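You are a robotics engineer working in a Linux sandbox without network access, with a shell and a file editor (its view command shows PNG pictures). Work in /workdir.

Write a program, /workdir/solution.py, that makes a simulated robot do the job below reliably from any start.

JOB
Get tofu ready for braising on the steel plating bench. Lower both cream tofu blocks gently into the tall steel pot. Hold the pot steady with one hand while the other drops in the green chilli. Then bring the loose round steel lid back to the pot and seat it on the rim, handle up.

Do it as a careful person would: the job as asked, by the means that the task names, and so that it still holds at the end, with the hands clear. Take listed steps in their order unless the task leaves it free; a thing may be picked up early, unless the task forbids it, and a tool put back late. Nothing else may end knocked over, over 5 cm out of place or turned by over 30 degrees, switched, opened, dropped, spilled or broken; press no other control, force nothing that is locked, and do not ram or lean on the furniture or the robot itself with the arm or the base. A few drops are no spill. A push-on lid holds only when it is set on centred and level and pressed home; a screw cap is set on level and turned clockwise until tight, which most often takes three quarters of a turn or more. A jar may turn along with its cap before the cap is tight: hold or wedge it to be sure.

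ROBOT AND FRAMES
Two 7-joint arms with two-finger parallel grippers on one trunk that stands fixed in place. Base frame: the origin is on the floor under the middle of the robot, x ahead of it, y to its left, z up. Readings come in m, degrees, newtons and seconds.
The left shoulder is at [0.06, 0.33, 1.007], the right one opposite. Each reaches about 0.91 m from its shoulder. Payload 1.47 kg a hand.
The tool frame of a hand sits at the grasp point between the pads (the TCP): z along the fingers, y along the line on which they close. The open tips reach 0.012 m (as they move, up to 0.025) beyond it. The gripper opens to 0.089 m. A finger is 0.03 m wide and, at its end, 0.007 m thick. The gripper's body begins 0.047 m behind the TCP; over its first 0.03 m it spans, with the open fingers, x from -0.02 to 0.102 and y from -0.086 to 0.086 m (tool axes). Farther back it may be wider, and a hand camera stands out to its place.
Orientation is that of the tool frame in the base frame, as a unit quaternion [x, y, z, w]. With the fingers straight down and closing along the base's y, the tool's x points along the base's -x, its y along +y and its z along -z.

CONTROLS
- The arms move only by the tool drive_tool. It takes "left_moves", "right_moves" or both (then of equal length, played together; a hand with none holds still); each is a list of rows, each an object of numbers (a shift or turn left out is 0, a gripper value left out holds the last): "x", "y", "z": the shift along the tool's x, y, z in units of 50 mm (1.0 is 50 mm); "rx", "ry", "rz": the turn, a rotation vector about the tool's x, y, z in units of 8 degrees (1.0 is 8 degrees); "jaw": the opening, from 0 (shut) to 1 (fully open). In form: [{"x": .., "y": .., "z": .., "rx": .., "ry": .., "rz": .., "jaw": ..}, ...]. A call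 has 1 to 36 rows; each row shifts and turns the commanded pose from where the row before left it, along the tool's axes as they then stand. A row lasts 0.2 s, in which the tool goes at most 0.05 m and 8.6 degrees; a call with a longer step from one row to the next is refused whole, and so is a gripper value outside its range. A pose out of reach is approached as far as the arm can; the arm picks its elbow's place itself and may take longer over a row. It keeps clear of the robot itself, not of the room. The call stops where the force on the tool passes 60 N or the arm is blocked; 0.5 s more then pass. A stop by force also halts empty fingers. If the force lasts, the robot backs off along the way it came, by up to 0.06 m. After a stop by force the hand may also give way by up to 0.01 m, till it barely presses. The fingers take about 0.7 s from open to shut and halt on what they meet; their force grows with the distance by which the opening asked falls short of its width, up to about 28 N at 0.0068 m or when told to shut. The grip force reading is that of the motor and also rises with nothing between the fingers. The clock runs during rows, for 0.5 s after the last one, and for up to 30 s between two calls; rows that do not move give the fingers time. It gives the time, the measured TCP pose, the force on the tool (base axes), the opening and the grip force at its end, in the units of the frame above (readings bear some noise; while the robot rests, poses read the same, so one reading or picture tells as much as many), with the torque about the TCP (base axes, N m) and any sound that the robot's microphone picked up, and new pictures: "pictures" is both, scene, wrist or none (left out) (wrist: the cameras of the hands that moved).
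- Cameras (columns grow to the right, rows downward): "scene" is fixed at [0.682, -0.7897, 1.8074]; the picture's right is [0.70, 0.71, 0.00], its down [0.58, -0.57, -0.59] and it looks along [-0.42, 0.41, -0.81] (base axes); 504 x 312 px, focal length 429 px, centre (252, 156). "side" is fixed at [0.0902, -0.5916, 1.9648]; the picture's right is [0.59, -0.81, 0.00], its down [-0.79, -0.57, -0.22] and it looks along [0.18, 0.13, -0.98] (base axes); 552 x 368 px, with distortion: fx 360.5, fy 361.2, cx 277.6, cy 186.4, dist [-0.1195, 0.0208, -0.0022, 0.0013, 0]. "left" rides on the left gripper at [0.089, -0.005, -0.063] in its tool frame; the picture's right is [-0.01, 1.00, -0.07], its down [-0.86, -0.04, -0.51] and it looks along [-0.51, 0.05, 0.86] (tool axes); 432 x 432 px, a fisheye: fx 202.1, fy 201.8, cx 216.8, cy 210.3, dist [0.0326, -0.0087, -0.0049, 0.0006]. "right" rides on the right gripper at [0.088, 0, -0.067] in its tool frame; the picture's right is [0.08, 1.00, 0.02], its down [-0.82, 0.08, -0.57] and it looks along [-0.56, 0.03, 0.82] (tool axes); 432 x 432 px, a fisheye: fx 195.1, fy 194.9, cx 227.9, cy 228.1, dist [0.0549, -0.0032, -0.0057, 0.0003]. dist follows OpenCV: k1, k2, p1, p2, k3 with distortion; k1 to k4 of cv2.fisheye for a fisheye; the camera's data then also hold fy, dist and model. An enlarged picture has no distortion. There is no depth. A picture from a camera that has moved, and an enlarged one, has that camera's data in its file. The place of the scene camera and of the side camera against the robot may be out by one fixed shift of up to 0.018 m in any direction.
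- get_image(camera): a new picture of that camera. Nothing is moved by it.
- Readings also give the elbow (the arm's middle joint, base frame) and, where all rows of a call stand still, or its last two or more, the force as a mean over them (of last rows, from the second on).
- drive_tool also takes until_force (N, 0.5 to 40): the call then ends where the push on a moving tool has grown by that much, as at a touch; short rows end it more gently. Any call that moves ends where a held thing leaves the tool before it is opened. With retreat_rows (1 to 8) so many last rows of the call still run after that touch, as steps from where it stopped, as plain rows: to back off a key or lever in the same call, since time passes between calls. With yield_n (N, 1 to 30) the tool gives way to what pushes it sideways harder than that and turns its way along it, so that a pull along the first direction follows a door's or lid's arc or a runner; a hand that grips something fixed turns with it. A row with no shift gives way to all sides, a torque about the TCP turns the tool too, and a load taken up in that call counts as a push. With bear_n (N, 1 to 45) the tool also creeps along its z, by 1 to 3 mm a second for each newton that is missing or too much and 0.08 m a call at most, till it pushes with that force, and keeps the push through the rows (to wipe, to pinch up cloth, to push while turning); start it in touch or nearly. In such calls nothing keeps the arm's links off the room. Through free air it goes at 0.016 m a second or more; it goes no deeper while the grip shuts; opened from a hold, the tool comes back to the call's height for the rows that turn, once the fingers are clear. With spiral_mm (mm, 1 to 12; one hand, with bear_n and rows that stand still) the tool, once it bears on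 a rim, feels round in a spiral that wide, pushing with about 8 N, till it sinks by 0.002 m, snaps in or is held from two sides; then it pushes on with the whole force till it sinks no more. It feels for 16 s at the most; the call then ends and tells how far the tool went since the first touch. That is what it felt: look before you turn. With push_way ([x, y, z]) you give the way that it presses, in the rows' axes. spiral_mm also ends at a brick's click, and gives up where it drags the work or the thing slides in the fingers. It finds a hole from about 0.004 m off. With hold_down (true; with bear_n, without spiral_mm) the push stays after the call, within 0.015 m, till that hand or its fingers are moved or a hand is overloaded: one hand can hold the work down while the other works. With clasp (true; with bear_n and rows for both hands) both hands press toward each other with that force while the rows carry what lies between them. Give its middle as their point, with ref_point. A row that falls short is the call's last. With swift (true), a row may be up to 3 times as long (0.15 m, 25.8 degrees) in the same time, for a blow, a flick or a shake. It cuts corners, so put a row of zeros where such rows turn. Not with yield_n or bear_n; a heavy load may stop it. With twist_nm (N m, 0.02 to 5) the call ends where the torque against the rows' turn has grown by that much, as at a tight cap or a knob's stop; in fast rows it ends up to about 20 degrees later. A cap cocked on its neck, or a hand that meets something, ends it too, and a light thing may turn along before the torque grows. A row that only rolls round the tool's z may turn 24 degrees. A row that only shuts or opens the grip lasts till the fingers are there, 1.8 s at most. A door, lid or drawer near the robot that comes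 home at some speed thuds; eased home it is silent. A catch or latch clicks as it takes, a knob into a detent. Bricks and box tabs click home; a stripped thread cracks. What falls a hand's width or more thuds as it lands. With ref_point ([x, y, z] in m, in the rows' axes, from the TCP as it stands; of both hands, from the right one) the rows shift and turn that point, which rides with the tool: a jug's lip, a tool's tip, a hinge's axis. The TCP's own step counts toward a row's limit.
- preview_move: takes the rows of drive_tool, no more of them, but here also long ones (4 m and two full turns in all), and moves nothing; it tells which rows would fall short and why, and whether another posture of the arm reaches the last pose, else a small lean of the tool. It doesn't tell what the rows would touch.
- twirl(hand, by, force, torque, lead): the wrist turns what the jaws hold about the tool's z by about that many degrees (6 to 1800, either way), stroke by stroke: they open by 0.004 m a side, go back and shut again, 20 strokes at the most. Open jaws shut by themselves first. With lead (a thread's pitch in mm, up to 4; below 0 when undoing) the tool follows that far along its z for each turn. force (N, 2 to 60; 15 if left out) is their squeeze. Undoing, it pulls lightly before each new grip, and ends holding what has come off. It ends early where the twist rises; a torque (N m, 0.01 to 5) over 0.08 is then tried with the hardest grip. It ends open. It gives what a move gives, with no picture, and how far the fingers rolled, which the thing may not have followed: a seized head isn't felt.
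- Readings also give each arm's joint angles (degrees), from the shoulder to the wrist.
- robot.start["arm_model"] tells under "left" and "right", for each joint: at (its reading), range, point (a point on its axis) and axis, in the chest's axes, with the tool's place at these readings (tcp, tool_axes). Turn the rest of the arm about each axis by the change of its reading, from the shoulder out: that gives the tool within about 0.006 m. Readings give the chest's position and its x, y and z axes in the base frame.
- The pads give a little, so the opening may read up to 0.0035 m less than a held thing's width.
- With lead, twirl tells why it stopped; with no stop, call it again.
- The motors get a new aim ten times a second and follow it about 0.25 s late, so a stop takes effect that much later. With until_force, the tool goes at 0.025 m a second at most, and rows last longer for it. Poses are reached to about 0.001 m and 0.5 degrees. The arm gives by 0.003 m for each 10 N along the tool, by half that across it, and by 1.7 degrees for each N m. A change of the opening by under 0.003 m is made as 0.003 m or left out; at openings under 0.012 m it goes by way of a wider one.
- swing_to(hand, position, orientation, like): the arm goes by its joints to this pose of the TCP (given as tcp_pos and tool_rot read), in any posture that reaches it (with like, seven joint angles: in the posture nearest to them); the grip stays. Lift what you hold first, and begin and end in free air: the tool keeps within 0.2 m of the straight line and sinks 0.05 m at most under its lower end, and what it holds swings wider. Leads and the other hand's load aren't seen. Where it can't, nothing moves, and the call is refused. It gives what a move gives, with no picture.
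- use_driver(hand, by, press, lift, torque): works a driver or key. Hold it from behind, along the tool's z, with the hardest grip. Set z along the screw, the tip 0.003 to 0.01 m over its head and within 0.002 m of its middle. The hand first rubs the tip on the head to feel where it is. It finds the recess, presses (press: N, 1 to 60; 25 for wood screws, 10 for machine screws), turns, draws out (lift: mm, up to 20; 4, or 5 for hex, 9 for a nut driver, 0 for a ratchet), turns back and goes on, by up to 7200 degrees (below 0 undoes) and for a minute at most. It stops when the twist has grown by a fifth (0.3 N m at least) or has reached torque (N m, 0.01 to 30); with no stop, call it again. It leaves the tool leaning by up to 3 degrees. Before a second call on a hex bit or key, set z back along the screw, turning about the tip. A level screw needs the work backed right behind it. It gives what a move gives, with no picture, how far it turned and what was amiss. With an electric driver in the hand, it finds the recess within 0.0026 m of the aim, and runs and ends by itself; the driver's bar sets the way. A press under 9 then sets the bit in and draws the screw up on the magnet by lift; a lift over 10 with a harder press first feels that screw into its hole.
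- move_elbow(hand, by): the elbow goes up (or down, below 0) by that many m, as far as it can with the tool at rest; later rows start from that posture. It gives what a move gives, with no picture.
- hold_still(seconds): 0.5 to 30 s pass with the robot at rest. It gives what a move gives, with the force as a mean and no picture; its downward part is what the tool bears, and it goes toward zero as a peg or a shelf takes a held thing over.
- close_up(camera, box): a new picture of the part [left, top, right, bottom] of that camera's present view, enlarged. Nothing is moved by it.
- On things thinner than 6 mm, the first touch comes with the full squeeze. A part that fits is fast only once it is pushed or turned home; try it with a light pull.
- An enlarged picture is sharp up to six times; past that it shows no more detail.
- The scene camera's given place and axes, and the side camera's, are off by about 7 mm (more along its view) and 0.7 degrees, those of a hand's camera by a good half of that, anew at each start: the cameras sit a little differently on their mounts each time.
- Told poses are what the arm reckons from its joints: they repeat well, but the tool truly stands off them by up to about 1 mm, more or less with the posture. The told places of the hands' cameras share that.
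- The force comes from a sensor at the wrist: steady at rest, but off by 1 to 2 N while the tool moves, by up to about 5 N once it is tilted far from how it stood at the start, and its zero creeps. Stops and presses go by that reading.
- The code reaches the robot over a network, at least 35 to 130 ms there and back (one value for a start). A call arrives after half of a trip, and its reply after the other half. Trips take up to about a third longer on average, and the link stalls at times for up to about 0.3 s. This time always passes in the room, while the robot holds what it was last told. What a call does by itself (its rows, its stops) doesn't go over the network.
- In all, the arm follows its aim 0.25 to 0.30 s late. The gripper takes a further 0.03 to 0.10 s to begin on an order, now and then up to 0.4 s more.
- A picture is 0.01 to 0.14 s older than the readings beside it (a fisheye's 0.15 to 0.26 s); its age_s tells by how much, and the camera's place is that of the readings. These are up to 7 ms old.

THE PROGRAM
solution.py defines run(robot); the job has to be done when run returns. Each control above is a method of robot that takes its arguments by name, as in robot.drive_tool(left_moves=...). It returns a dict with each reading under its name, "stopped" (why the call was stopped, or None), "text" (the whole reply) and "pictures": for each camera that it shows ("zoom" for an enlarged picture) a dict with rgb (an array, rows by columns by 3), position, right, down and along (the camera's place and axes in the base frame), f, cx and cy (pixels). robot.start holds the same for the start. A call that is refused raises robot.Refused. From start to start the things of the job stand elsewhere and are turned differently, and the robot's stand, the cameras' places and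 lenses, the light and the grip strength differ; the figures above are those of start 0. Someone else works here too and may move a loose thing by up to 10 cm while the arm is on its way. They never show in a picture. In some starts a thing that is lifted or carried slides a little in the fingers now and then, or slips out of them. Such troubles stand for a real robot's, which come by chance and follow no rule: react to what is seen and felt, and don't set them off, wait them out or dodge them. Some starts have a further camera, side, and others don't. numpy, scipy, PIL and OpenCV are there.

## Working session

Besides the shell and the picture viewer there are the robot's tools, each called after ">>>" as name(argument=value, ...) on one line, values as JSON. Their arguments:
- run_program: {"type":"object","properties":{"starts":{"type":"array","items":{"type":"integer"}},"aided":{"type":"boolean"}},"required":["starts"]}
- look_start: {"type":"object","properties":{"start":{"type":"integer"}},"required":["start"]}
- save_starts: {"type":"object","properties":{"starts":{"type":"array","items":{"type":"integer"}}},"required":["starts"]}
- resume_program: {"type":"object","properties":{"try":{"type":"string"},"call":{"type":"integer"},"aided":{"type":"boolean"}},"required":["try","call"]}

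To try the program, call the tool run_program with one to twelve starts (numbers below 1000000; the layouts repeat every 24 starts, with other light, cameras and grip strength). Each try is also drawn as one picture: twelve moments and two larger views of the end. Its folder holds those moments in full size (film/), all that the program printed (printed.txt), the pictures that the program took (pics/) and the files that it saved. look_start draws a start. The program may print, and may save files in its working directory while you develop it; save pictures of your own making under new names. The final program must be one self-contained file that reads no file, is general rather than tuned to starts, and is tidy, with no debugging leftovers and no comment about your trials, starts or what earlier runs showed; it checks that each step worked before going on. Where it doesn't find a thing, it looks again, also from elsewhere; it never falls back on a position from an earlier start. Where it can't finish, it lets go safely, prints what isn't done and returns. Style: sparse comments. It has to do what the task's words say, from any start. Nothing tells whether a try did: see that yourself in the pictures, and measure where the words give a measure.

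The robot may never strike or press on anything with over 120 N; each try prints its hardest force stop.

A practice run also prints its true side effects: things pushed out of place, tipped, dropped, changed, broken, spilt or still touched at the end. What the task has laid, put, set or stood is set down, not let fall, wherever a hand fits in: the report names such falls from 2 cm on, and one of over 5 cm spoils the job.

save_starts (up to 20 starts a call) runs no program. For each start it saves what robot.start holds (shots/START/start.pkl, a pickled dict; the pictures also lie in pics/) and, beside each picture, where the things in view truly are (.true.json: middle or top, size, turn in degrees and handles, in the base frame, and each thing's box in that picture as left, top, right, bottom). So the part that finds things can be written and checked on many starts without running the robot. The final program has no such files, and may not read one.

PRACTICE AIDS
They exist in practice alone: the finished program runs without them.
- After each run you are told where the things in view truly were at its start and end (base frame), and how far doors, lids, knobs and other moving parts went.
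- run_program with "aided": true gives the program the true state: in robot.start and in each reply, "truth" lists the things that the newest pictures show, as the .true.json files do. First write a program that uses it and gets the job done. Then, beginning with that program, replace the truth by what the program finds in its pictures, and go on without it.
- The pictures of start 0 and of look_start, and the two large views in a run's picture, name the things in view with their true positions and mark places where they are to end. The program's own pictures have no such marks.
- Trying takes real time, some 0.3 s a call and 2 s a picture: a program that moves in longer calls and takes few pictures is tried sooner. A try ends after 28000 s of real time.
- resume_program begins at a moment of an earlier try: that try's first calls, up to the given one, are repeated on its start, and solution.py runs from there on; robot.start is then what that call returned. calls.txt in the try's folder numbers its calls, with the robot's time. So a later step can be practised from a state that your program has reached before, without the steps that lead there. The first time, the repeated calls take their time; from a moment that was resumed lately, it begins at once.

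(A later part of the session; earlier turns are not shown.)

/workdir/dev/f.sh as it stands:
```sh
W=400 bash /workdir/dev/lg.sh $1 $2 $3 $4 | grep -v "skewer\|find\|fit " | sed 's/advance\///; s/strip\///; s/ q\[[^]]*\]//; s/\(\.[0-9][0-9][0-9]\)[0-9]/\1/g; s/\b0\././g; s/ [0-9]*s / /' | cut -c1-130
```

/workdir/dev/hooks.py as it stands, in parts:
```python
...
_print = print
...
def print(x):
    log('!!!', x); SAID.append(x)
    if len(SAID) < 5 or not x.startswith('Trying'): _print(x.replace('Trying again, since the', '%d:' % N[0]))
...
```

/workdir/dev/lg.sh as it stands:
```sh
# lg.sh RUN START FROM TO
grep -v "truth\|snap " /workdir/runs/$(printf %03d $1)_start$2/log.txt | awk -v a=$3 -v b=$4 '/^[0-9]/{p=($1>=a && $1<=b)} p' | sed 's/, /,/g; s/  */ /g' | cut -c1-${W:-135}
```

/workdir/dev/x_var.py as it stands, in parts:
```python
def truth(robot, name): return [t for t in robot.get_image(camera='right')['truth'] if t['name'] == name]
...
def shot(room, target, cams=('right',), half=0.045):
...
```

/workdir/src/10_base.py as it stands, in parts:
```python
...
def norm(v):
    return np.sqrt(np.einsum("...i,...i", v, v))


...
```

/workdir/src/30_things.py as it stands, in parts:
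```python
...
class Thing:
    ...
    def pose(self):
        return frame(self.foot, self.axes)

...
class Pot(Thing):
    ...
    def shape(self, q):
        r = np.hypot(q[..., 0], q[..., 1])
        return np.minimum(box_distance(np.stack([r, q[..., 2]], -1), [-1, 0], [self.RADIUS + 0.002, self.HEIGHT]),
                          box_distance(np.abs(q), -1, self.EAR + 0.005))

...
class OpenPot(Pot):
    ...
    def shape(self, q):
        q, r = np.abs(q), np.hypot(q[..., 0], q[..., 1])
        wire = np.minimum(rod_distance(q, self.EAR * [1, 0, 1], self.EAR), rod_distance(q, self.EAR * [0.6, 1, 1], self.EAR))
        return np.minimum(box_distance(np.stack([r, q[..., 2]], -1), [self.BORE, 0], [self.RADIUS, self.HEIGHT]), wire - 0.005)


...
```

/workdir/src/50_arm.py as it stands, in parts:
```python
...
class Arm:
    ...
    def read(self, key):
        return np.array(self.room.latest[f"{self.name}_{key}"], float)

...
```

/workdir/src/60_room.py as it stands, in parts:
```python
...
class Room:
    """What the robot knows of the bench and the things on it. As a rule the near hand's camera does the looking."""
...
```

```bash
cd /workdir; ls runs/104_start132 runs/104_start132/film runs/104_start132/pics | head -80; cat dev/hooks.py; cat dev/x_all.py; cat dev/x_var.py; cat dev/build.sh
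```

```text
runs/104_start132:
calls.txt
film
film.png
log.txt
pics
printed.txt
rec.pkl
solution.py
strip.png

runs/104_start132/film:
00_0s.png
01_13s.png
02_20s.png
03_65s.png
04_76s.png
05_88s.png
06_95s.png
07_107s.png
08_120s.png
09_140s.png
10_148s.png
11_157s.png

runs/104_start132/pics:
000_left.json
000_left.png
000_right.json
000_right.png
000_scene.json
000_scene.png
000_side.json
000_side.png
059_left.json
059_left.png
060_zoom.json
060_zoom.png
069_right.json
069_right.png
070_right.json
070_right.png
071_zoom.json
071_zoom.png

# ---- dev hooks
import pickle, sys, time, traceback
LOG = open("log.txt", "w", buffering=1)
REC = dict(follows=[], snaps=[])
def log(*a): LOG.write(' '.join(map(str, a)) + '\n')
np.set_printoptions(precision=4, suppress=True, linewidth=200)
def _wrap(owner, name, before=None, after=None):
    f = owner[name] if isinstance(owner, dict) else getattr(owner, name)
    def g(*a, **k):
        x = before(*a, **k) if before else None
        r = f(*a, **k)
        if after: after(r, x, *a, **k)
        return r
    if isinstance(owner, dict): owner[name] = g
    else: setattr(owner, name, g)
def _where(): return '/'.join(f.name for f in traceback.extract_stack()[:-2] if len(f.name) > 1 and f.name[0] not in '_<' and f.name != 'follow').split('run/')[-1].split('/', 1)[-1]
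N = [0]
def _call(r, x, room, control, **k):
    N[0] += 1; REC['room'] = room
    h = k.get('hand') or ('left' if 'left_moves' in k else 'right' if 'right_moves' in k else None)
    if 'truth' in r and control == 'get_image':
        log('   truth', [(t['name'].split()[-1], t['centre'], t.get('top_z') or t.get('yaw')) for t in r['truth'] if t['name'] in ('tofu block', 'soup pot', 'tongs', 'chilli', 'pot lid')])
    for line in r.get('text', '').splitlines():
        if 'sound' in line.lower() or 'heard' in line.lower(): log('   SOUND', line[:100])
    if h:
        log('%d %.0fs %s %s%s F%s g%.1f/%.1f q%s %s' % (N[0], r['clock'], _where(), h[0], [round(v, 4) for v in r[h + '_tcp_pos']], r[h + '_ft_force'], 1000 * r[h + '_finger_gap'], r[h + '_finger_force'],
            [int(v) for v in r[h + '_joint angles']], (r['stopped'] or '').split('): ')[-1].split(';')[0].replace('the force on the tool changed by as much as was asked', 'TOUCH')))
_wrap(Room, 'call', None, _call)
_wrap(Arm, 'follow', lambda s, *a, **k: s.read('joint angles'), lambda r, q, s, path, *a, **k: r or REC['follows'].append((s.name, q, np.array(path), s.read('joint angles'))))
def _snap(r, x, room, *a):
    log('   snap', len(REC['snaps']), _where())
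    REC['snaps'].append(dict(where=_where(), tool=room.near.pose, gap=room.near.gap, load=room.near.load, mount=room.mount, height=room.height, truth=room.latest.get('truth'),
        things=[(type(t).__name__, dict(vars(t))) for t in room.things() + list(room.near.held) if isinstance(t, Thing)],
        pics=[dict(rgb=v.rgb, model=v.model, dist=v.dist, f=v.f[0], fy=v.f[1], cx=v.c[0] + .5, cy=v.c[1] + .5, position=v.told[0], right=v.told[1][:, 0], down=v.told[1][:, 1], along=v.told[1][:, 2]) for v in r]))
_wrap(Room, 'snap', None, _snap)
def _s(t, s): return '%s y%.0f%s =%.2f' % (t.foot, t.yaw, ' h%.0f' % (1000 * t.size[2]) if isinstance(t, Block) else '', s)
_wrap(globals(), 'find', None, lambda r, x, t, *a, **k: 'rise' in k or log('   find', t.NAME, ' | '.join(_s(*p) for p in r[:3])))
_wrap(globals(), 'fit', None, lambda r, x, t, *a, **k: _where().split('/')[-1] in ('find', 'pot_guesses', 'glance') or log('   fit', t.NAME, _s(*r), 'd', (1000 * (r[0].foot - t.foot)).round(1), 's%.3f' % r[0].scale))
_wrap(globals(), 'calibrate', None, lambda r, *a: log('   mount', (r * [1000, 1000, 1000, 57, 57, 57]).round(2)))
_wrap(globals(), 'skewer', None, lambda r, *a: log('   skewer', np.array(r)))
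_wrap(Arm, 'route', None, lambda r, *a, **k: r is None and log('   NOROUTE'))
_print = print
SAID = []
def print(x):
    log('!!!', x); SAID.append(x)
    if len(SAID) < 5 or not x.startswith('Trying'): _print(x.replace('Trying again, since the', '%d:' % N[0]))
_run = run
def run(robot):
    try:
        _run(robot)
    except BaseException:
        log(traceback.format_exc()[-900:]); print(traceback.format_exc().splitlines()[-1])
    finally:
        room = REC.pop('room', None); REC['start'] = {k: v for k, v in robot.start.items() if k != 'pictures'}
        if room and room.bench: REC['bench'] = {k: v.astype('f4') if isinstance(v, np.ndarray) else v for k, v in vars(room.bench).items()}
        pickle.dump(REC, open('rec.pkl', 'wb')); log('cpu', time.process_time())

def _run(robot):
    _snap0 = Room.snap; Room.snap = lambda s, *a: _snap0(s, *a) if a[-1] is s.far else [None, None]; Room.agrees = lambda s, *a: True; Room.glance = lambda s, *a: False
    room = cached_room(robot); near, tongs = room.near, room.tongs
    block, first = sorted(room.blocks, key=lambda b: tongs.distance(b.middle)); F = []; S = {}
    g = next(heapq.merge(*[grips(near, first, *plain_grips(first, w)) for w in (0, 1)], key=lambda g: g.cost))
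    pick(room, first, g, g.width - SQUEEZES[3:]); lift(near)
    near.travel(*[frame(room.pot.rim + 0.07 * UP, pointing_down(y, 10)) for y in azimuth(near.pose[:3, 0]) * np.array([1, .5, 0])]); let_go(near, g.opening); room.blocks = [block]
    def note(r, x, room, *a, **k):
        if 'push_off' in _where(): F.append('%.0f' % norm(near.read('ft_force')))
    def begin(arm, path): S.update(ahead=unit(-path[0, :3, 0] * [1, 1, 0]), end=path[-3, :3, 3]); F.append('t%.0f' % np.degrees(np.arcsin(path[0, 2, 0])))
    _wrap(Room, 'call', None, note); _wrap(globals(), 'push_off', begin)
    room.homes[tongs] = tongs.pose
    plan = best_strip(room, block)
    if not plan or plan[0] > CRAMPED:
        Room.locate = lambda *a: None; make_way(room, block, lambda: best_strip(room, block), plan[0] - 1.5 if plan else np.inf); plan = best_strip(room, block); F.append('way')
    F.append('c%.1f' % plan[0])
    try: strip(room, block, *plan[1:])
    except Trouble as e: F.append(str(e))
    near.travel(*few(room.lookouts(block.foot, 0.3, 0, 15), 9, '')[::2])
    t = min(truth(robot, 'tofu block'), key=lambda t: norm(np.array(t['centre']) - block.foot))
    c = np.array(t['centre']); k = np.array(t['corners']); d = c - S['end']; h = S['ahead']
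    _print(' '.join(F), 'seen off %.3f' % norm((c - block.foot)[:2]), 'tongs off %.3f' % norm(tongs.middle - carried(room.homes[tongs], tongs.local(tongs.middle)[None])[0]), 'landed %.3f %.3f' % (d @ h, d @ np.cross(UP, h)), 'sides', (1000 * norm(k - np.roll(k, 1, 0))).round(), 'top %.3f' % (t['top_z'] - room.height))
    shot(room, c, (near.name,), half=0.065)

def truth(robot, name): return [t for t in robot.get_image(camera='right')['truth'] if t['name'] == name]
def report(room, hold, end):
    near = room.near
    along = unit((end - hold)[:3, 3])
    near.jaw(0.036)
    with contextlib.suppress(Trouble): near.move(raised(near.pose, 0.08), 0.02)
    t = min(truth(room.robot, 'tofu block'), key=lambda t: norm(np.array(t['centre']) - end[:3, 3]))
    c = np.array(t['centre']); k = np.array(t['corners']); d = c - end[:3, 3]; h = unit(along * [1, 1, 0])
    _print('landed %.3f %.3f' % (d @ h, d @ np.cross(UP, h)), 'sides', (1000 * norm(k - np.roll(k, 1, 0))).round(), 'top', t['top_z'])
    R = pointing_down(azimuth(end[:3, 0]), 15)
    with contextlib.suppress(Trouble): near.follow([frame(c + 0.25 * UP - R @ [0.088, 0, -0.065], R)])
    shot(room, c, half=0.065)
def _run(robot):
    room = Room(robot); near, far = room.near, room.far
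    hold = near.pose
    r = pickle.load(open('/workdir/runs/040_start3/rec.pkl','rb'))
    end = next(path[-1] for name, q, path, _ in r['follows'] if name == 'right' and norm(path[-1][:3,3]-[0.51,-0.197,0.85]) < 0.01)
    variant(room, hold, end)
    report(room, hold, end)
P = []; V = {}
def shot(room, target, cams=('right',), half=0.045):
    robot = room.robot
    for cam in cams:
        if True: V[cam] = View(robot.get_image(camera=cam)['pictures'][cam])
        v = V[cam]; c = v.project(target); r = max(v.f[0] * half / norm(target - v.position), 20)
        c = np.clip(c, r, np.array(v.rgb.shape[1::-1]) - r)
        im = robot.close_up(camera=cam, box=[int(c[0] - r), int(c[1] - r), int(c[0] + r), int(c[1] + r)])['pictures']['zoom']['rgb']
        h, w = im.shape[:2]; im = im[:, (w - h) // 2:(w + h) // 2]
        P.append(cv2.resize(im, (230, 230))); n = len(cams)
        if len(P) % n == 0: cv2.imwrite('strip.png', np.vstack([np.hstack(P[i::n]) for i in range(n)])[..., ::-1])
cd /workdir; cat src/*.py > solution.py
for f in "$@"; do cat dev/$f.py >> solution.py; done
python3 -m py_compile solution.py
```

```bash
cd /workdir; cat src/30_things.py; cat dev/sn.py; cat dev/ed.py
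```

```text
# ---------------------------------------------------------------- the things

BUSY, CREAM, GREEN, RED, LIGHT = range(2, 7)


def line(a, b, step=0.004):
    """Points along a line, each with the line's direction."""
    a, b = np.array(a, float), np.array(b, float)
    n = max(2, round(norm(b - a) / step))
    return np.c_[a + np.outer((np.arange(n) + 0.5) / n, b - a), np.tile(unit(b - a), (n, 1))]


def circle(radius, z, n=72):
    angles = np.arange(n) * 360 / n
    return np.c_[radius * heading(angles) + z * UP, heading(angles + 90)]


def rectangle(x, y, z):
    corners = [(x, y, z), (-x, y, z), (-x, -y, z), (x, -y, z)]
    return np.vstack([line(corners[i - 1], corners[i]) for i in range(4)])


def rod_distance(points, a, b):
    a, b = np.asarray(a), np.asarray(b)
    t = np.clip(((points - a) * (b - a)).sum(-1) / norm(b - a)**2, 0, 1)
    return norm(points - a - t[..., None] * (b - a))


@dataclass(eq=False)
class Thing:
    """Something that stands on foot. Its outline and patches (layer, weight, points) say how it looks."""
    foot: np.ndarray = None
    yaw: float = 0.0
    scale: float = 1.0
    PERIOD, TURN_STEP = 180, 10

    @property
    def axes(self):
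        return turn(np.radians(self.yaw) * UP)

    @property
    def pose(self):
        return frame(self.foot, self.axes)

    @property
    def middle(self):
        return self.place(self.outline()[:, :3].mean(0))

    def become(self, other):
        vars(self).update(vars(other), yaw=self.yaw + wrap(other.yaw - self.yaw, self.PERIOD))

    def place(self, local):
        return self.foot + self.scale * np.asarray(local) @ self.axes.T

    def local(self, points):
        return (points - self.foot) @ self.axes / self.scale

    def distance(self, points):
        return self.shape(self.local(points)) * self.scale

    def body(self):
        """Points that stand for the thing while it is carried."""
        top = self.outline()[::3, :3]
        return self.place(np.vstack([top, top * [1, 1, 0]]))

    def kinds(self):
        return [self]

    def parts(self):
        """Pieces of the outline that each have to show."""
        return [self.outline()]


class Pot(Thing):
    NAME, SURE = "pot", 0.38
    RADIUS, BORE, HEIGHT, FLOOR = 0.078, 0.0745, 0.18, 0.006
    EAR = np.array([0.118, 0.040, 0.145])

    @property
    def rim(self):
        return self.place(self.HEIGHT * UP)

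    def outline(self):
        x, y, z = self.EAR
        parts = [circle(0.073, self.HEIGHT), circle(0.080, self.HEIGHT)]
        for s, d in itertools.product((1, -1), (0.0045, -0.0045)):
            parts += [line((s * x + d, -y, z), (s * x + d, y, z), 0.006)]
            parts += [line((s * 0.085, k * y + d, z), (s * x, k * y + d, z), 0.006) for k in (1, -1)]
        return np.vstack(parts)

    def patches(self):
        return []

    def shape(self, q):
        r = np.hypot(q[..., 0], q[..., 1])
        return np.minimum(box_distance(np.stack([r, q[..., 2]], -1), [-1, 0], [self.RADIUS + 0.002, self.HEIGHT]),
                          box_distance(np.abs(q), -1, self.EAR + 0.005))

    def hides(self, eye, points):
        """Whether the pot stands between the eye and points outside it."""
        a, d = points[..., :2] - self.foot[:2], eye[:2] - points[..., :2]
        top = (self.rim[2] - points[..., 2]) / np.maximum(eye[2] - points[..., 2], 1e-6)
        t = np.clip(-(a * d).sum(-1) / ((d * d).sum(-1) + 1e-12), 0, np.clip(top, 0, 1))
        ear = (self.foot[2] + self.EAR[2] - points[..., 2:]) / np.maximum(eye[2] - points[..., 2:], 1e-6)
        at_ear = np.abs((a + ear * d) @ self.axes[:2, :2]) < self.EAR[:2] + 0.012
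        return (norm(a + t[..., None] * d) < self.RADIUS + 0.008) | at_ear.all(-1)


class OpenPot(Pot):
    """The pot as its wall and wire handles, for hands that work in it or on it."""

    def shape(self, q):
        q, r = np.abs(q), np.hypot(q[..., 0], q[..., 1])
        wire = np.minimum(rod_distance(q, self.EAR * [1, 0, 1], self.EAR), rod_distance(q, self.EAR * [0.6, 1, 1], self.EAR))
        return np.minimum(box_distance(np.stack([r, q[..., 2]], -1), [self.BORE, 0], [self.RADIUS, self.HEIGHT]), wire - 0.005)


class Lid(Thing):
    NAME, SURE = "lid", 0.5
    RADIUS, BAR, BAR_HEIGHT = 0.082, 0.040, 0.035

    def parts(self):
        bar = [line((-self.BAR, y, self.BAR_HEIGHT), (self.BAR, y, self.BAR_HEIGHT), 0.0025) for y in (0.004, -0.004)]
        return [circle(self.RADIUS, 0.003), np.vstack(bar)]

    def outline(self):
        return np.vstack(self.parts())

    def patches(self):
        return [(BUSY, -0.4, circle(0.066, 0.003, 24))]

    def shape(self, q):
        r = np.hypot(q[..., 0], q[..., 1])
        return np.minimum(box_distance(np.stack([r, q[..., 2]], -1), [-1, -1], [self.RADIUS, 0.005]),
                          box_distance(np.abs(q), -1, [self.BAR + 0.005, 0.005, self.BAR_HEIGHT + 0.005]))


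@dataclass(eq=False)
class Block(Thing):
    NAME, SURE = "tofu block", 0.8
    FLAT, ON_EDGE, ON_END = (0.068, 0.048, 0.030), (0.068, 0.030, 0.048), (0.048, 0.030, 0.068)
    size: tuple = FLAT

    def kinds(self):
        return [replace(self, size=size) for size in (self.FLAT, self.ON_EDGE, self.ON_END)]

    def outline(self):
        x, y, z = self.size
        return rectangle(x / 2, y / 2, z)

    def patches(self):
        x, y, z = self.size
        inside = np.vstack([rectangle(x / 2 - d, y / 2 - d, z) for d in (0.007, 0.012)])
        return [(CREAM, 0.4, inside), (CREAM, -0.3, rectangle(x / 2 + 0.02, y / 2 + 0.02, z / 2)), (BUSY, -0.6, inside)]

    def shape(self, q):
        x, y, z = self.size
        return box_distance(q, [-x / 2, -y / 2, 0], [x / 2, y / 2, z])


class Chilli(Thing):
    """Its stalk points along x."""
    NAME, SURE, PERIOD = "chilli", 1.05, 360
    LENGTH, RADIUS = 0.123, 0.009
    PROFILE = np.array([(-0.056, 0.002), (-0.030, 0.0055), (0.0, 0.0075), (0.025, 0.0085), (0.044, 0.007)])

    def outline(self):
        return np.vstack([line((a[0], s * a[1], self.RADIUS), (b[0], s * b[1], self.RADIUS))
                          for a, b in zip(self.PROFILE, self.PROFILE[1:]) for s in (1, -1)])

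    def patches(self):
        z = self.RADIUS
        inside = np.vstack([line((-0.058, 0, z), (0.058, 0, z)), self.outline() * [1, 0.5, 1, 1, 1, 1]])
        around = self.outline()
        around[:, 1] += 0.006 * np.sign(around[:, 1])
        ends = [line((s * 0.066, 0, z), (s * 0.078, 0, z), 0.002) for s in (1, -1)]
        return [(GREEN, 1.0, inside), (GREEN, -1.0, np.vstack([around] + ends))]

    def shape(self, q):
        return rod_distance(q, (-0.054, 0, self.RADIUS), (0.054, 0, self.RADIUS)) - self.RADIUS


class Tongs(Thing):
    """Its foot is under the hinge, and the arms open along x."""
    NAME, SURE, PERIOD, TURN_STEP = "tongs", 0.92, 360, 3
    SHAFT, TIP, LENGTH, MIDDLE = 0.224, 0.255, 0.272, 0.015

    @classmethod
    def arm(cls, x, side, out=0.0):
        return xyz(x, side * (0.0047 + 0.110 * x + out), cls.MIDDLE)

    def outline(self):
        return np.vstack([line(self.arm(0.03, s, d), self.arm(0.26, s, d), 0.008)
                          for s in (1, -1) for d in (0.004, -0.004)])

    def patches(self):
        def along(spans, out=0.0):
            return np.vstack([line(self.arm(a, s, out), self.arm(b, s, out)) for s in (1, -1) for a, b in spans])
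        return [(RED, 1.0, along([(0.028, 0.17), (0.22, 0.264)])), (RED, -0.8, along([(0.03, 0.26)], 0.018)),
                (RED, -0.3, along([(0.175, 0.214), (0.272, 0.29)]))]

    def shape(self, q):
        across = np.abs(q[..., 1]) - 0.0047 - 0.110 * np.clip(q[..., 0], 0, self.LENGTH)
        return box_distance(np.stack([q[..., 0], across, q[..., 2]], -1),
                            [-0.025, -0.003, 0], [self.LENGTH + 0.004, 0.003, 2 * self.MIDDLE])

# sn.py PATTERN zoomidx size cols RUN:START ...
from rr import *
ims=[];labs=[]
for a in sys.argv[5:]:
    r=rec(*a.split(':'))
    for k,s in enumerate(r['snaps']):
        if any((p.isdigit() and int(p)==k) or (not p.isdigit() and p in s['where']) for p in sys.argv[1].split(',')):
            ims.append(cv2.resize(s['pics'][int(sys.argv[2])]['rgb'],(int(sys.argv[3]),)*2,interpolation=cv2.INTER_AREA)); labs.append('%s %d'%(a,k))
save('/workdir/v/a.png',mont(ims,int(sys.argv[4]),labs))
def _p(f): return f if '/' in f or f.endswith('.py') else f'/workdir/src/{f}.py'
def sub(f, a, b, n=1):
    f=_p(f); s=open(f).read(); assert a in s, (f, a); open(f,'w').write(s.replace(a,b,n))
def between(f, a, b, new):
    f=_p(f); s=open(f).read(); i=s.index(a); j=s.index(b,i) if b else len(s); open(f,'w').write(s[:i]+new+s[j:])
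```

```bash
cd /workdir; python3 -c "
import cv2,numpy as np,glob
fs=sorted(glob.glob('runs/104_start132/film/*.png'))[6:12]
ims=[cv2.imread(f) for f in fs]; print(ims[0].shape)
h,w=ims[0].shape[:2]
ims=[cv2.resize(i[int(.25*h):int(.75*h),int(.3*w):int(.75*w)],(400,280),interpolation=cv2.INTER_CUBIC) for i in ims]
cv2.imwrite('v/a.png',np.vstack([np.hstack(ims[:3]),np.hstack(ims[3:])]))"
```

```text
(400, 640, 3)
```

View /workdir/v/a.png

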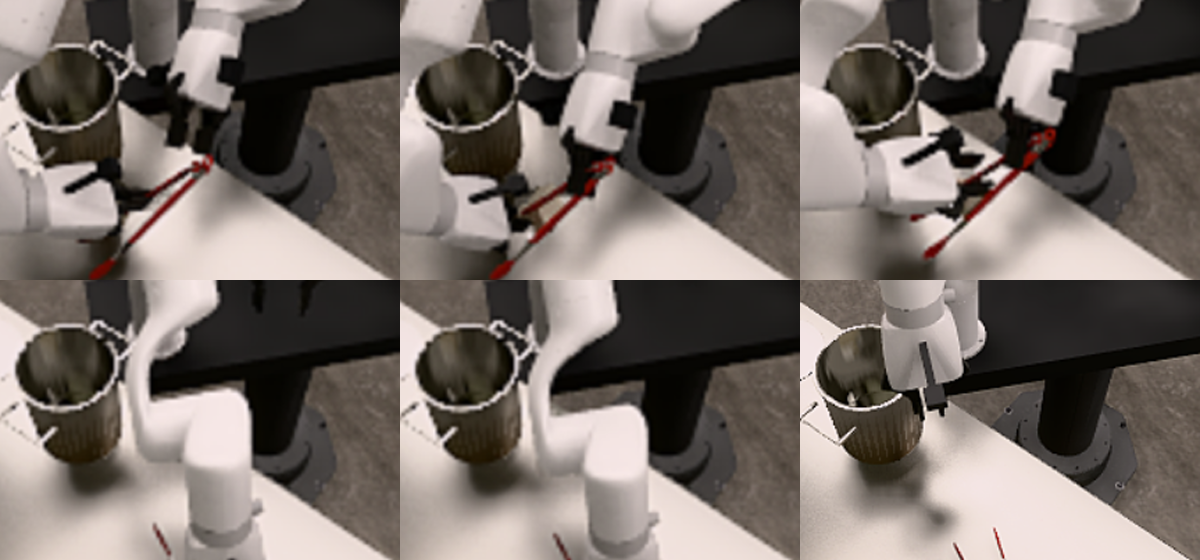

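```bash
cd /workdir; sed -n 40,62p runs/104_start132/calls.txt | cut -c1-150; cat dev/x_rec.py; cat > dev/x_a.py <<'E'
def _run(robot):
    room = Room(robot); near, far = room.near, room.far
    t = min(truth(robot, 'tofu block'), key=lambda t: norm(np.array(t['centre']) - near.pose[:3, 3]))
    _print(t['centre'], t['top_z'], near.pose[:3, 3], far.read('ft_force'), far.read('ft_torque'))
    shot(room, np.array(t['centre']), [c for c in ('right', 'left', 'scene', 'side') if c in ('right', 'left', 'scene')], half=0.07)
    cv2.imwrite('strip.png', np.hstack(P)[..., ::-1])
E
bash dev/build.sh hooks x_var x_a
```

```text
40 129.9 s drive_tool
41 131.2 s drive_tool
42 135.6 s drive_tool
43 140.3 s drive_tool
44 141.4 s hold_still
45 141.4 s get_image
46 141.5 s close_up
47 146.8 s drive_tool
48 148.4 s drive_tool
49 151.5 s drive_tool
50 152.5 s drive_tool
51 153.7 s drive_tool
52 156.5 s drive_tool
53 156.5 s get_image
54 156.6 s get_image
55 156.7 s close_up

def rec_room(robot, run, k):
    r = pickle.load(open(f'/workdir/runs/{run}/rec.pkl', 'rb')); sn = r['snaps'][k]
    room = Room(robot); room.height, room.mount = sn['height'], sn['mount']
    for name, v in sn['things']:
        t = globals()[name](**v)
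        if name == 'Block': room.blocks.append(t)
        else: setattr(room, name.lower(), t)
    room.bench = Bench.__new__(Bench); vars(room.bench).update(r['bench'])
    room.near, room.far = sorted((room.near, room.far), key=lambda a: norm(a.chain.shoulder - room.pot.foot))
    return room
```

>>> resume_program(try="104_start132", call=35, aided=true)

```text
start 132: the program ran to its end; ended at 113 s after 7 calls; force stops 0; side effects: tongs tipped; tongs was pushed out of place; tongs is still touched; tongs/arm is still touched; picture: runs/105_start132/film.png
truly, at the start (base frame, m): tofu block middle [0.508, -0.411, 0.844]; soup pot middle [0.401, -0.507, 0.919], turned -47.0 degrees; tofu block middle [0.612, -0.323, 0.845]; chilli middle [0.673, -0.225, 0.839], turned -160.0 degrees; pot lid middle [0.1, -0.675, 0.849], turned -179.0 degrees
truly, at the end (base frame, m): tofu block middle [0.337, -0.482, 0.86]; soup pot middle [0.304, -0.51, 0.919], turned -47.0 degrees; tofu block middle [0.479, -0.4, 0.912]; chilli middle [0.673, -0.225, 0.839], turned -160.0 degrees; pot lid middle [0.1, -0.675, 0.849], turned -179.0 degrees; tongs middle [0.519, -0.37, 0.981], turned -80.0 degrees; induction plate heat dial middle [0.618, -0.539, 0.866], turned to 210.0 degrees (shut 210.0, open 0.0); bench cloth middle [0.533, -0.762, 0.831], its own corners [[0.636, -0.729, 0.83], [0.635, -0.729, 0.832], [0.482, -0.855, 0.832], [0.484, -0.857, 0.83]], 53% lying open; induction plate middle [0.794, -0.62, 0.862], turned -139.0 degrees; sizzle plate middle [0.807, -0.636, 0.912], turned 131.0 degrees; side plate middle [0.751, -0.065, 0.864], turned 169.0 degrees; side plate middle [0.751, -0.065, 0.853], turned -50.0 degrees; side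 plate middle [0.752, -0.065, 0.842], turned 164.0 degrees; takeaway tray middle [0.275, -0.823, 0.853], turned -139.0 degrees; takeaway tray middle [0.275, -0.823, 0.847], turned -139.0 degrees; side plate middle [0.655, -0.859, 0.842], turned 131.0 degrees
truly, parts that move: induction plate heat dial turns from 210 (shut) to 0 (open) degrees: 210 at the start, 210 to 210 on the way, 210 at the end
[0.479, -0.4, 0.912] 0.966 [ 0.4852 -0.46    0.8835] [-0.1  0.6 -2.5] [ 0.14 -0.02 -0.09]
```

View /workdir/runs/105_start132/strip.png

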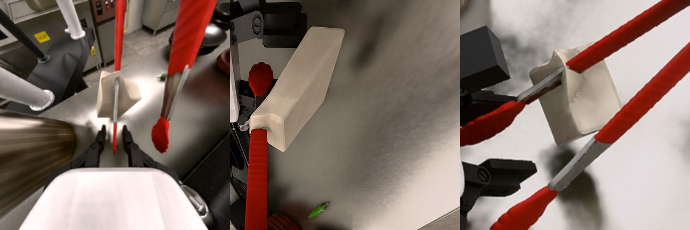

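```bash
cd /workdir; for s in 121 123 133 134; do echo == $s; bash dev/f.sh 104 $s 0 400 | grep -v NOROUTE | awk '/pick\/jaw/{buf=""} {buf=buf"\n"$0} END{print buf}' | grep -v "regrip\|withdraw\|look\|park\|let_go" | sed 's/ [lr]\[[^]]*\]//' | tr '\n' ';' | cut -c1-1100; echo; done
```

```text
== 121
;14 pick/jaw F[-.5,.5,.2] g3.9/25.8 ;15 lift/move F[-.2,.1,-2.3] g3.9/25.8 ;16 travel F[.6,.4,-2.2] g3.9/25.5 ;17 move F[.6,.1,-2.4] g3.9/25.7 ;18 travel F[-.1,-.1,-.3] g55.0/.1 ;19 feel/move F[-.2,.0,-.1] g55.0/.1 ;20 jaw F[1.5,1.9,-.2] g17.9/28.2 ;21 jaw F[.5,.1,-.1] g10.1/.1 ;22 push_off/move F[.4,.2,.0] g10.1/.0 ;23 push_off/move F[.4,.1,-.1] g10.1/.0 ;24 push_off F[.1,.0,-.3] g10.1/.1 ;25 wipe/move F[-.1,-.2,-1.5] g17.9/27.5 ;32 lift/move F[.2,.2,-1.7] g3.9/26.0 ;33 travel F[.3,.3,-1.1] g3.9/25.6 ;39 set_down/travel F[.3,.2,-1.4] g3.9/26.5 ;40 set_down/feel/move F[.5,.2,-.6] g3.9/25.8 TOUCH;41 set_down/feel/move F[.0,.4,.2] g3.9/25.6 TOUCH;42 set_down/feel/move F[1.2,.3,-.6] g3.9/25.9 TOUCH;43 set_down/feel/move F[-.1,.3,-.3] g3.9/25.5 TOUCH;44 set_down/feel/move F[.9,.4,-.3] g3.9/25.7 TOUCH;47 travel F[.5,.4,-.2] g21.8/.1 ;cpu 8.08652995;

== 123
;21 pick/jaw F[.1,.9,-.1] g4.1/18.7 ;22 lift/move F[.0,.3,-2.6] g4.1/18.7 ;23 travel F[-.1,.1,-2.5] g4.1/18.6 ;24 move F[.0,.4,-1.8] g4.1/18.4 ;25 travel F[-.7,-.7,.9] g54.8/.0 ;26 feel/move F[-.2,-.2,.8] g54.8/.1 ;27 jaw F[.1,-.4,1.0] g18.1/21.0 ;28 jaw F[-.2,.3,.2] g10.0/.0 ;29 push_off/move F[-.2,.6,.2] g10.0/.1 ;30 push_off/move F[-.2,.4,.0] g10.0/.1 ;31 push_off F[-.4,.2,1.6] g10.0/.0 ;32 wipe/move F[-9.0,-2.2,-10.5] g18.1/21.0 ;40 lift/move F[-.5,.6,-2.3] g4.1/19.0 ;41 travel F[-.4,.7,-2.1] g4.1/18.8 ;47 set_down/travel F[-.3,.4,-1.8] g4.1/18.8 ;48 set_down/feel/move F[-.2,.5,-1.3] g4.1/19.2 TOUCH;49 set_down/feel/move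 F[-.4,.4,.3] g4.1/19.2 TOUCH;52 travel F[-.5,.4,.0] g21.8/.0 ;cpu 52.72939825;

== 133
;14 pick/jaw F[-.6,.1,2.6] g3.8/26.2 ;15 lift/move F[-.4,.0,-1.3] g3.8/25.7 ;16 travel F[-1.3,1.5,-1.6] g3.8/25.8 ;17 move F[-1.1,1.6,5.0] g3.8/25.7 ;18 travel F[-.5,-.1,.1] g54.9/.2 ;19 feel/move F[-.2,.0,.0] g54.9/.0 ;20 jaw F[.6,-.4,-.1] g17.8/27.8 ;21 jaw F[-1.3,1.0,.8] g10.1/.0 ;22 push_off/move F[-1.4,.8,1.4] g10.1/.1 ;23 push_off/move F[-1.2,1.0,1.2] g10.1/.1 ;24 push_off F[-6.0,-.5,9.3] g10.5/1.2 ;25 push_off F[-4.5,-.8,7.7] g10.1/.5 ;26 push_off F[-6.2,-.1,8.2] g10.5/.7 ;27 push_off F[-6.2,2.3,7.2] g10.5/.6 ;28 push_off F[-6.5,1.4,8.0] g10.5/.7 ;29 push_off F[-5.6,1.1,7.3] g10.5/.9 ;30 push_off F[-2.0,1.7,5.3] g10.5/1.0 ;31 push_off F[-1.5,2.8,3.8] g10.5/1.0 ;32 wipe/move F[.0,-.5,-1.6] g17.8/27.6 ;39 lift/move F[-1.2,.9,-.2] g3.8/26.0 ;40 travel F[-.7,.3,-.4] g3.8/26.2 ;46 set_down/travel F[-.5,.4,-.3] g3.8/25.7 ;47 set_down/feel/move F[-.8,.3,.6] g3.8/25.8 TOUCH;48 set_down/feel/move F[-.9,.8,.4] g3.8/26.0 TOUCH;49 set_down/feel/move F[-.7,.2,-.2] g3.8/25.8 TOUCH;50 set_down/feel/move F[-.9,.0,.5] g3.8/25.6 TOUCH;51 set_down/feel/move F[-.6,.2,1.2] g3.8/25.8 TOUCH;54 trave

== 134
;14 pick/jaw F[.5,1.1,.3] g4.0/25.7 ;15 lift/move F[.1,.6,-2.0] g4.0/25.9 ;16 travel F[2.4,.9,-1.3] g4.0/26.1 ;17 move F[1.8,1.2,2.4] g4.0/26.2 ;18 travel F[-.3,-.4,.0] g54.8/.0 ;19 feel/move F[-.3,-.4,.1] g54.8/.0 ;20 jaw F[.5,1.1,.2] g18.0/27.7 ;21 jaw F[2.3,1.0,1.1] g10.0/.0 ;22 push_off/move F[1.8,.6,1.0] g10.0/.0 ;23 push_off/move F[1.4,.7,.6] g10.0/.1 ;24 push_off F[.3,-6.9,10.0] g12.0/5.7 ;25 push_off F[.6,-7.2,7.8] g11.6/3.8 ;26 push_off F[-.9,-8.7,7.9] g11.2/3.7 ;27 push_off F[-.6,-7.6,7.5] g11.2/3.5 ;28 push_off F[-4.0,-10.0,14.1] g11.6/4.7 ;29 push_off F[-2.3,-4.6,9.3] g10.8/2.3 ;30 push_off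 F[.7,-1.5,6.5] g10.8/1.7 ;31 push_off F[.5,.4,5.9] g10.4/1.8 ;32 push_off/move F[2.0,3.0,2.0] g10.8/2.8 ;39 lift/move F[2.1,1.0,-1.5] g4.0/26.2 ;40 set_down/travel F[.1,.3,-1.8] g4.0/26.0 ;41 set_down/feel/move F[.2,.2,-1.5] g4.0/25.6 TOUCH;42 set_down/feel/move F[.2,.4,-2.1] g4.0/26.3 TOUCH;43 set_down/feel/move F[.3,.6,-1.6] g4.0/25.5 TOUCH;44 set_down/feel/move F[.1,.0,-1.8] g4.0/25.7 TOUCH;45 set_down/feel/move F[-.3,.3,-1.4] g4.0/25.9 TOUCH;48 travel F[-.5,.6,.2] g22.0/.0 ;cpu 4.5
```

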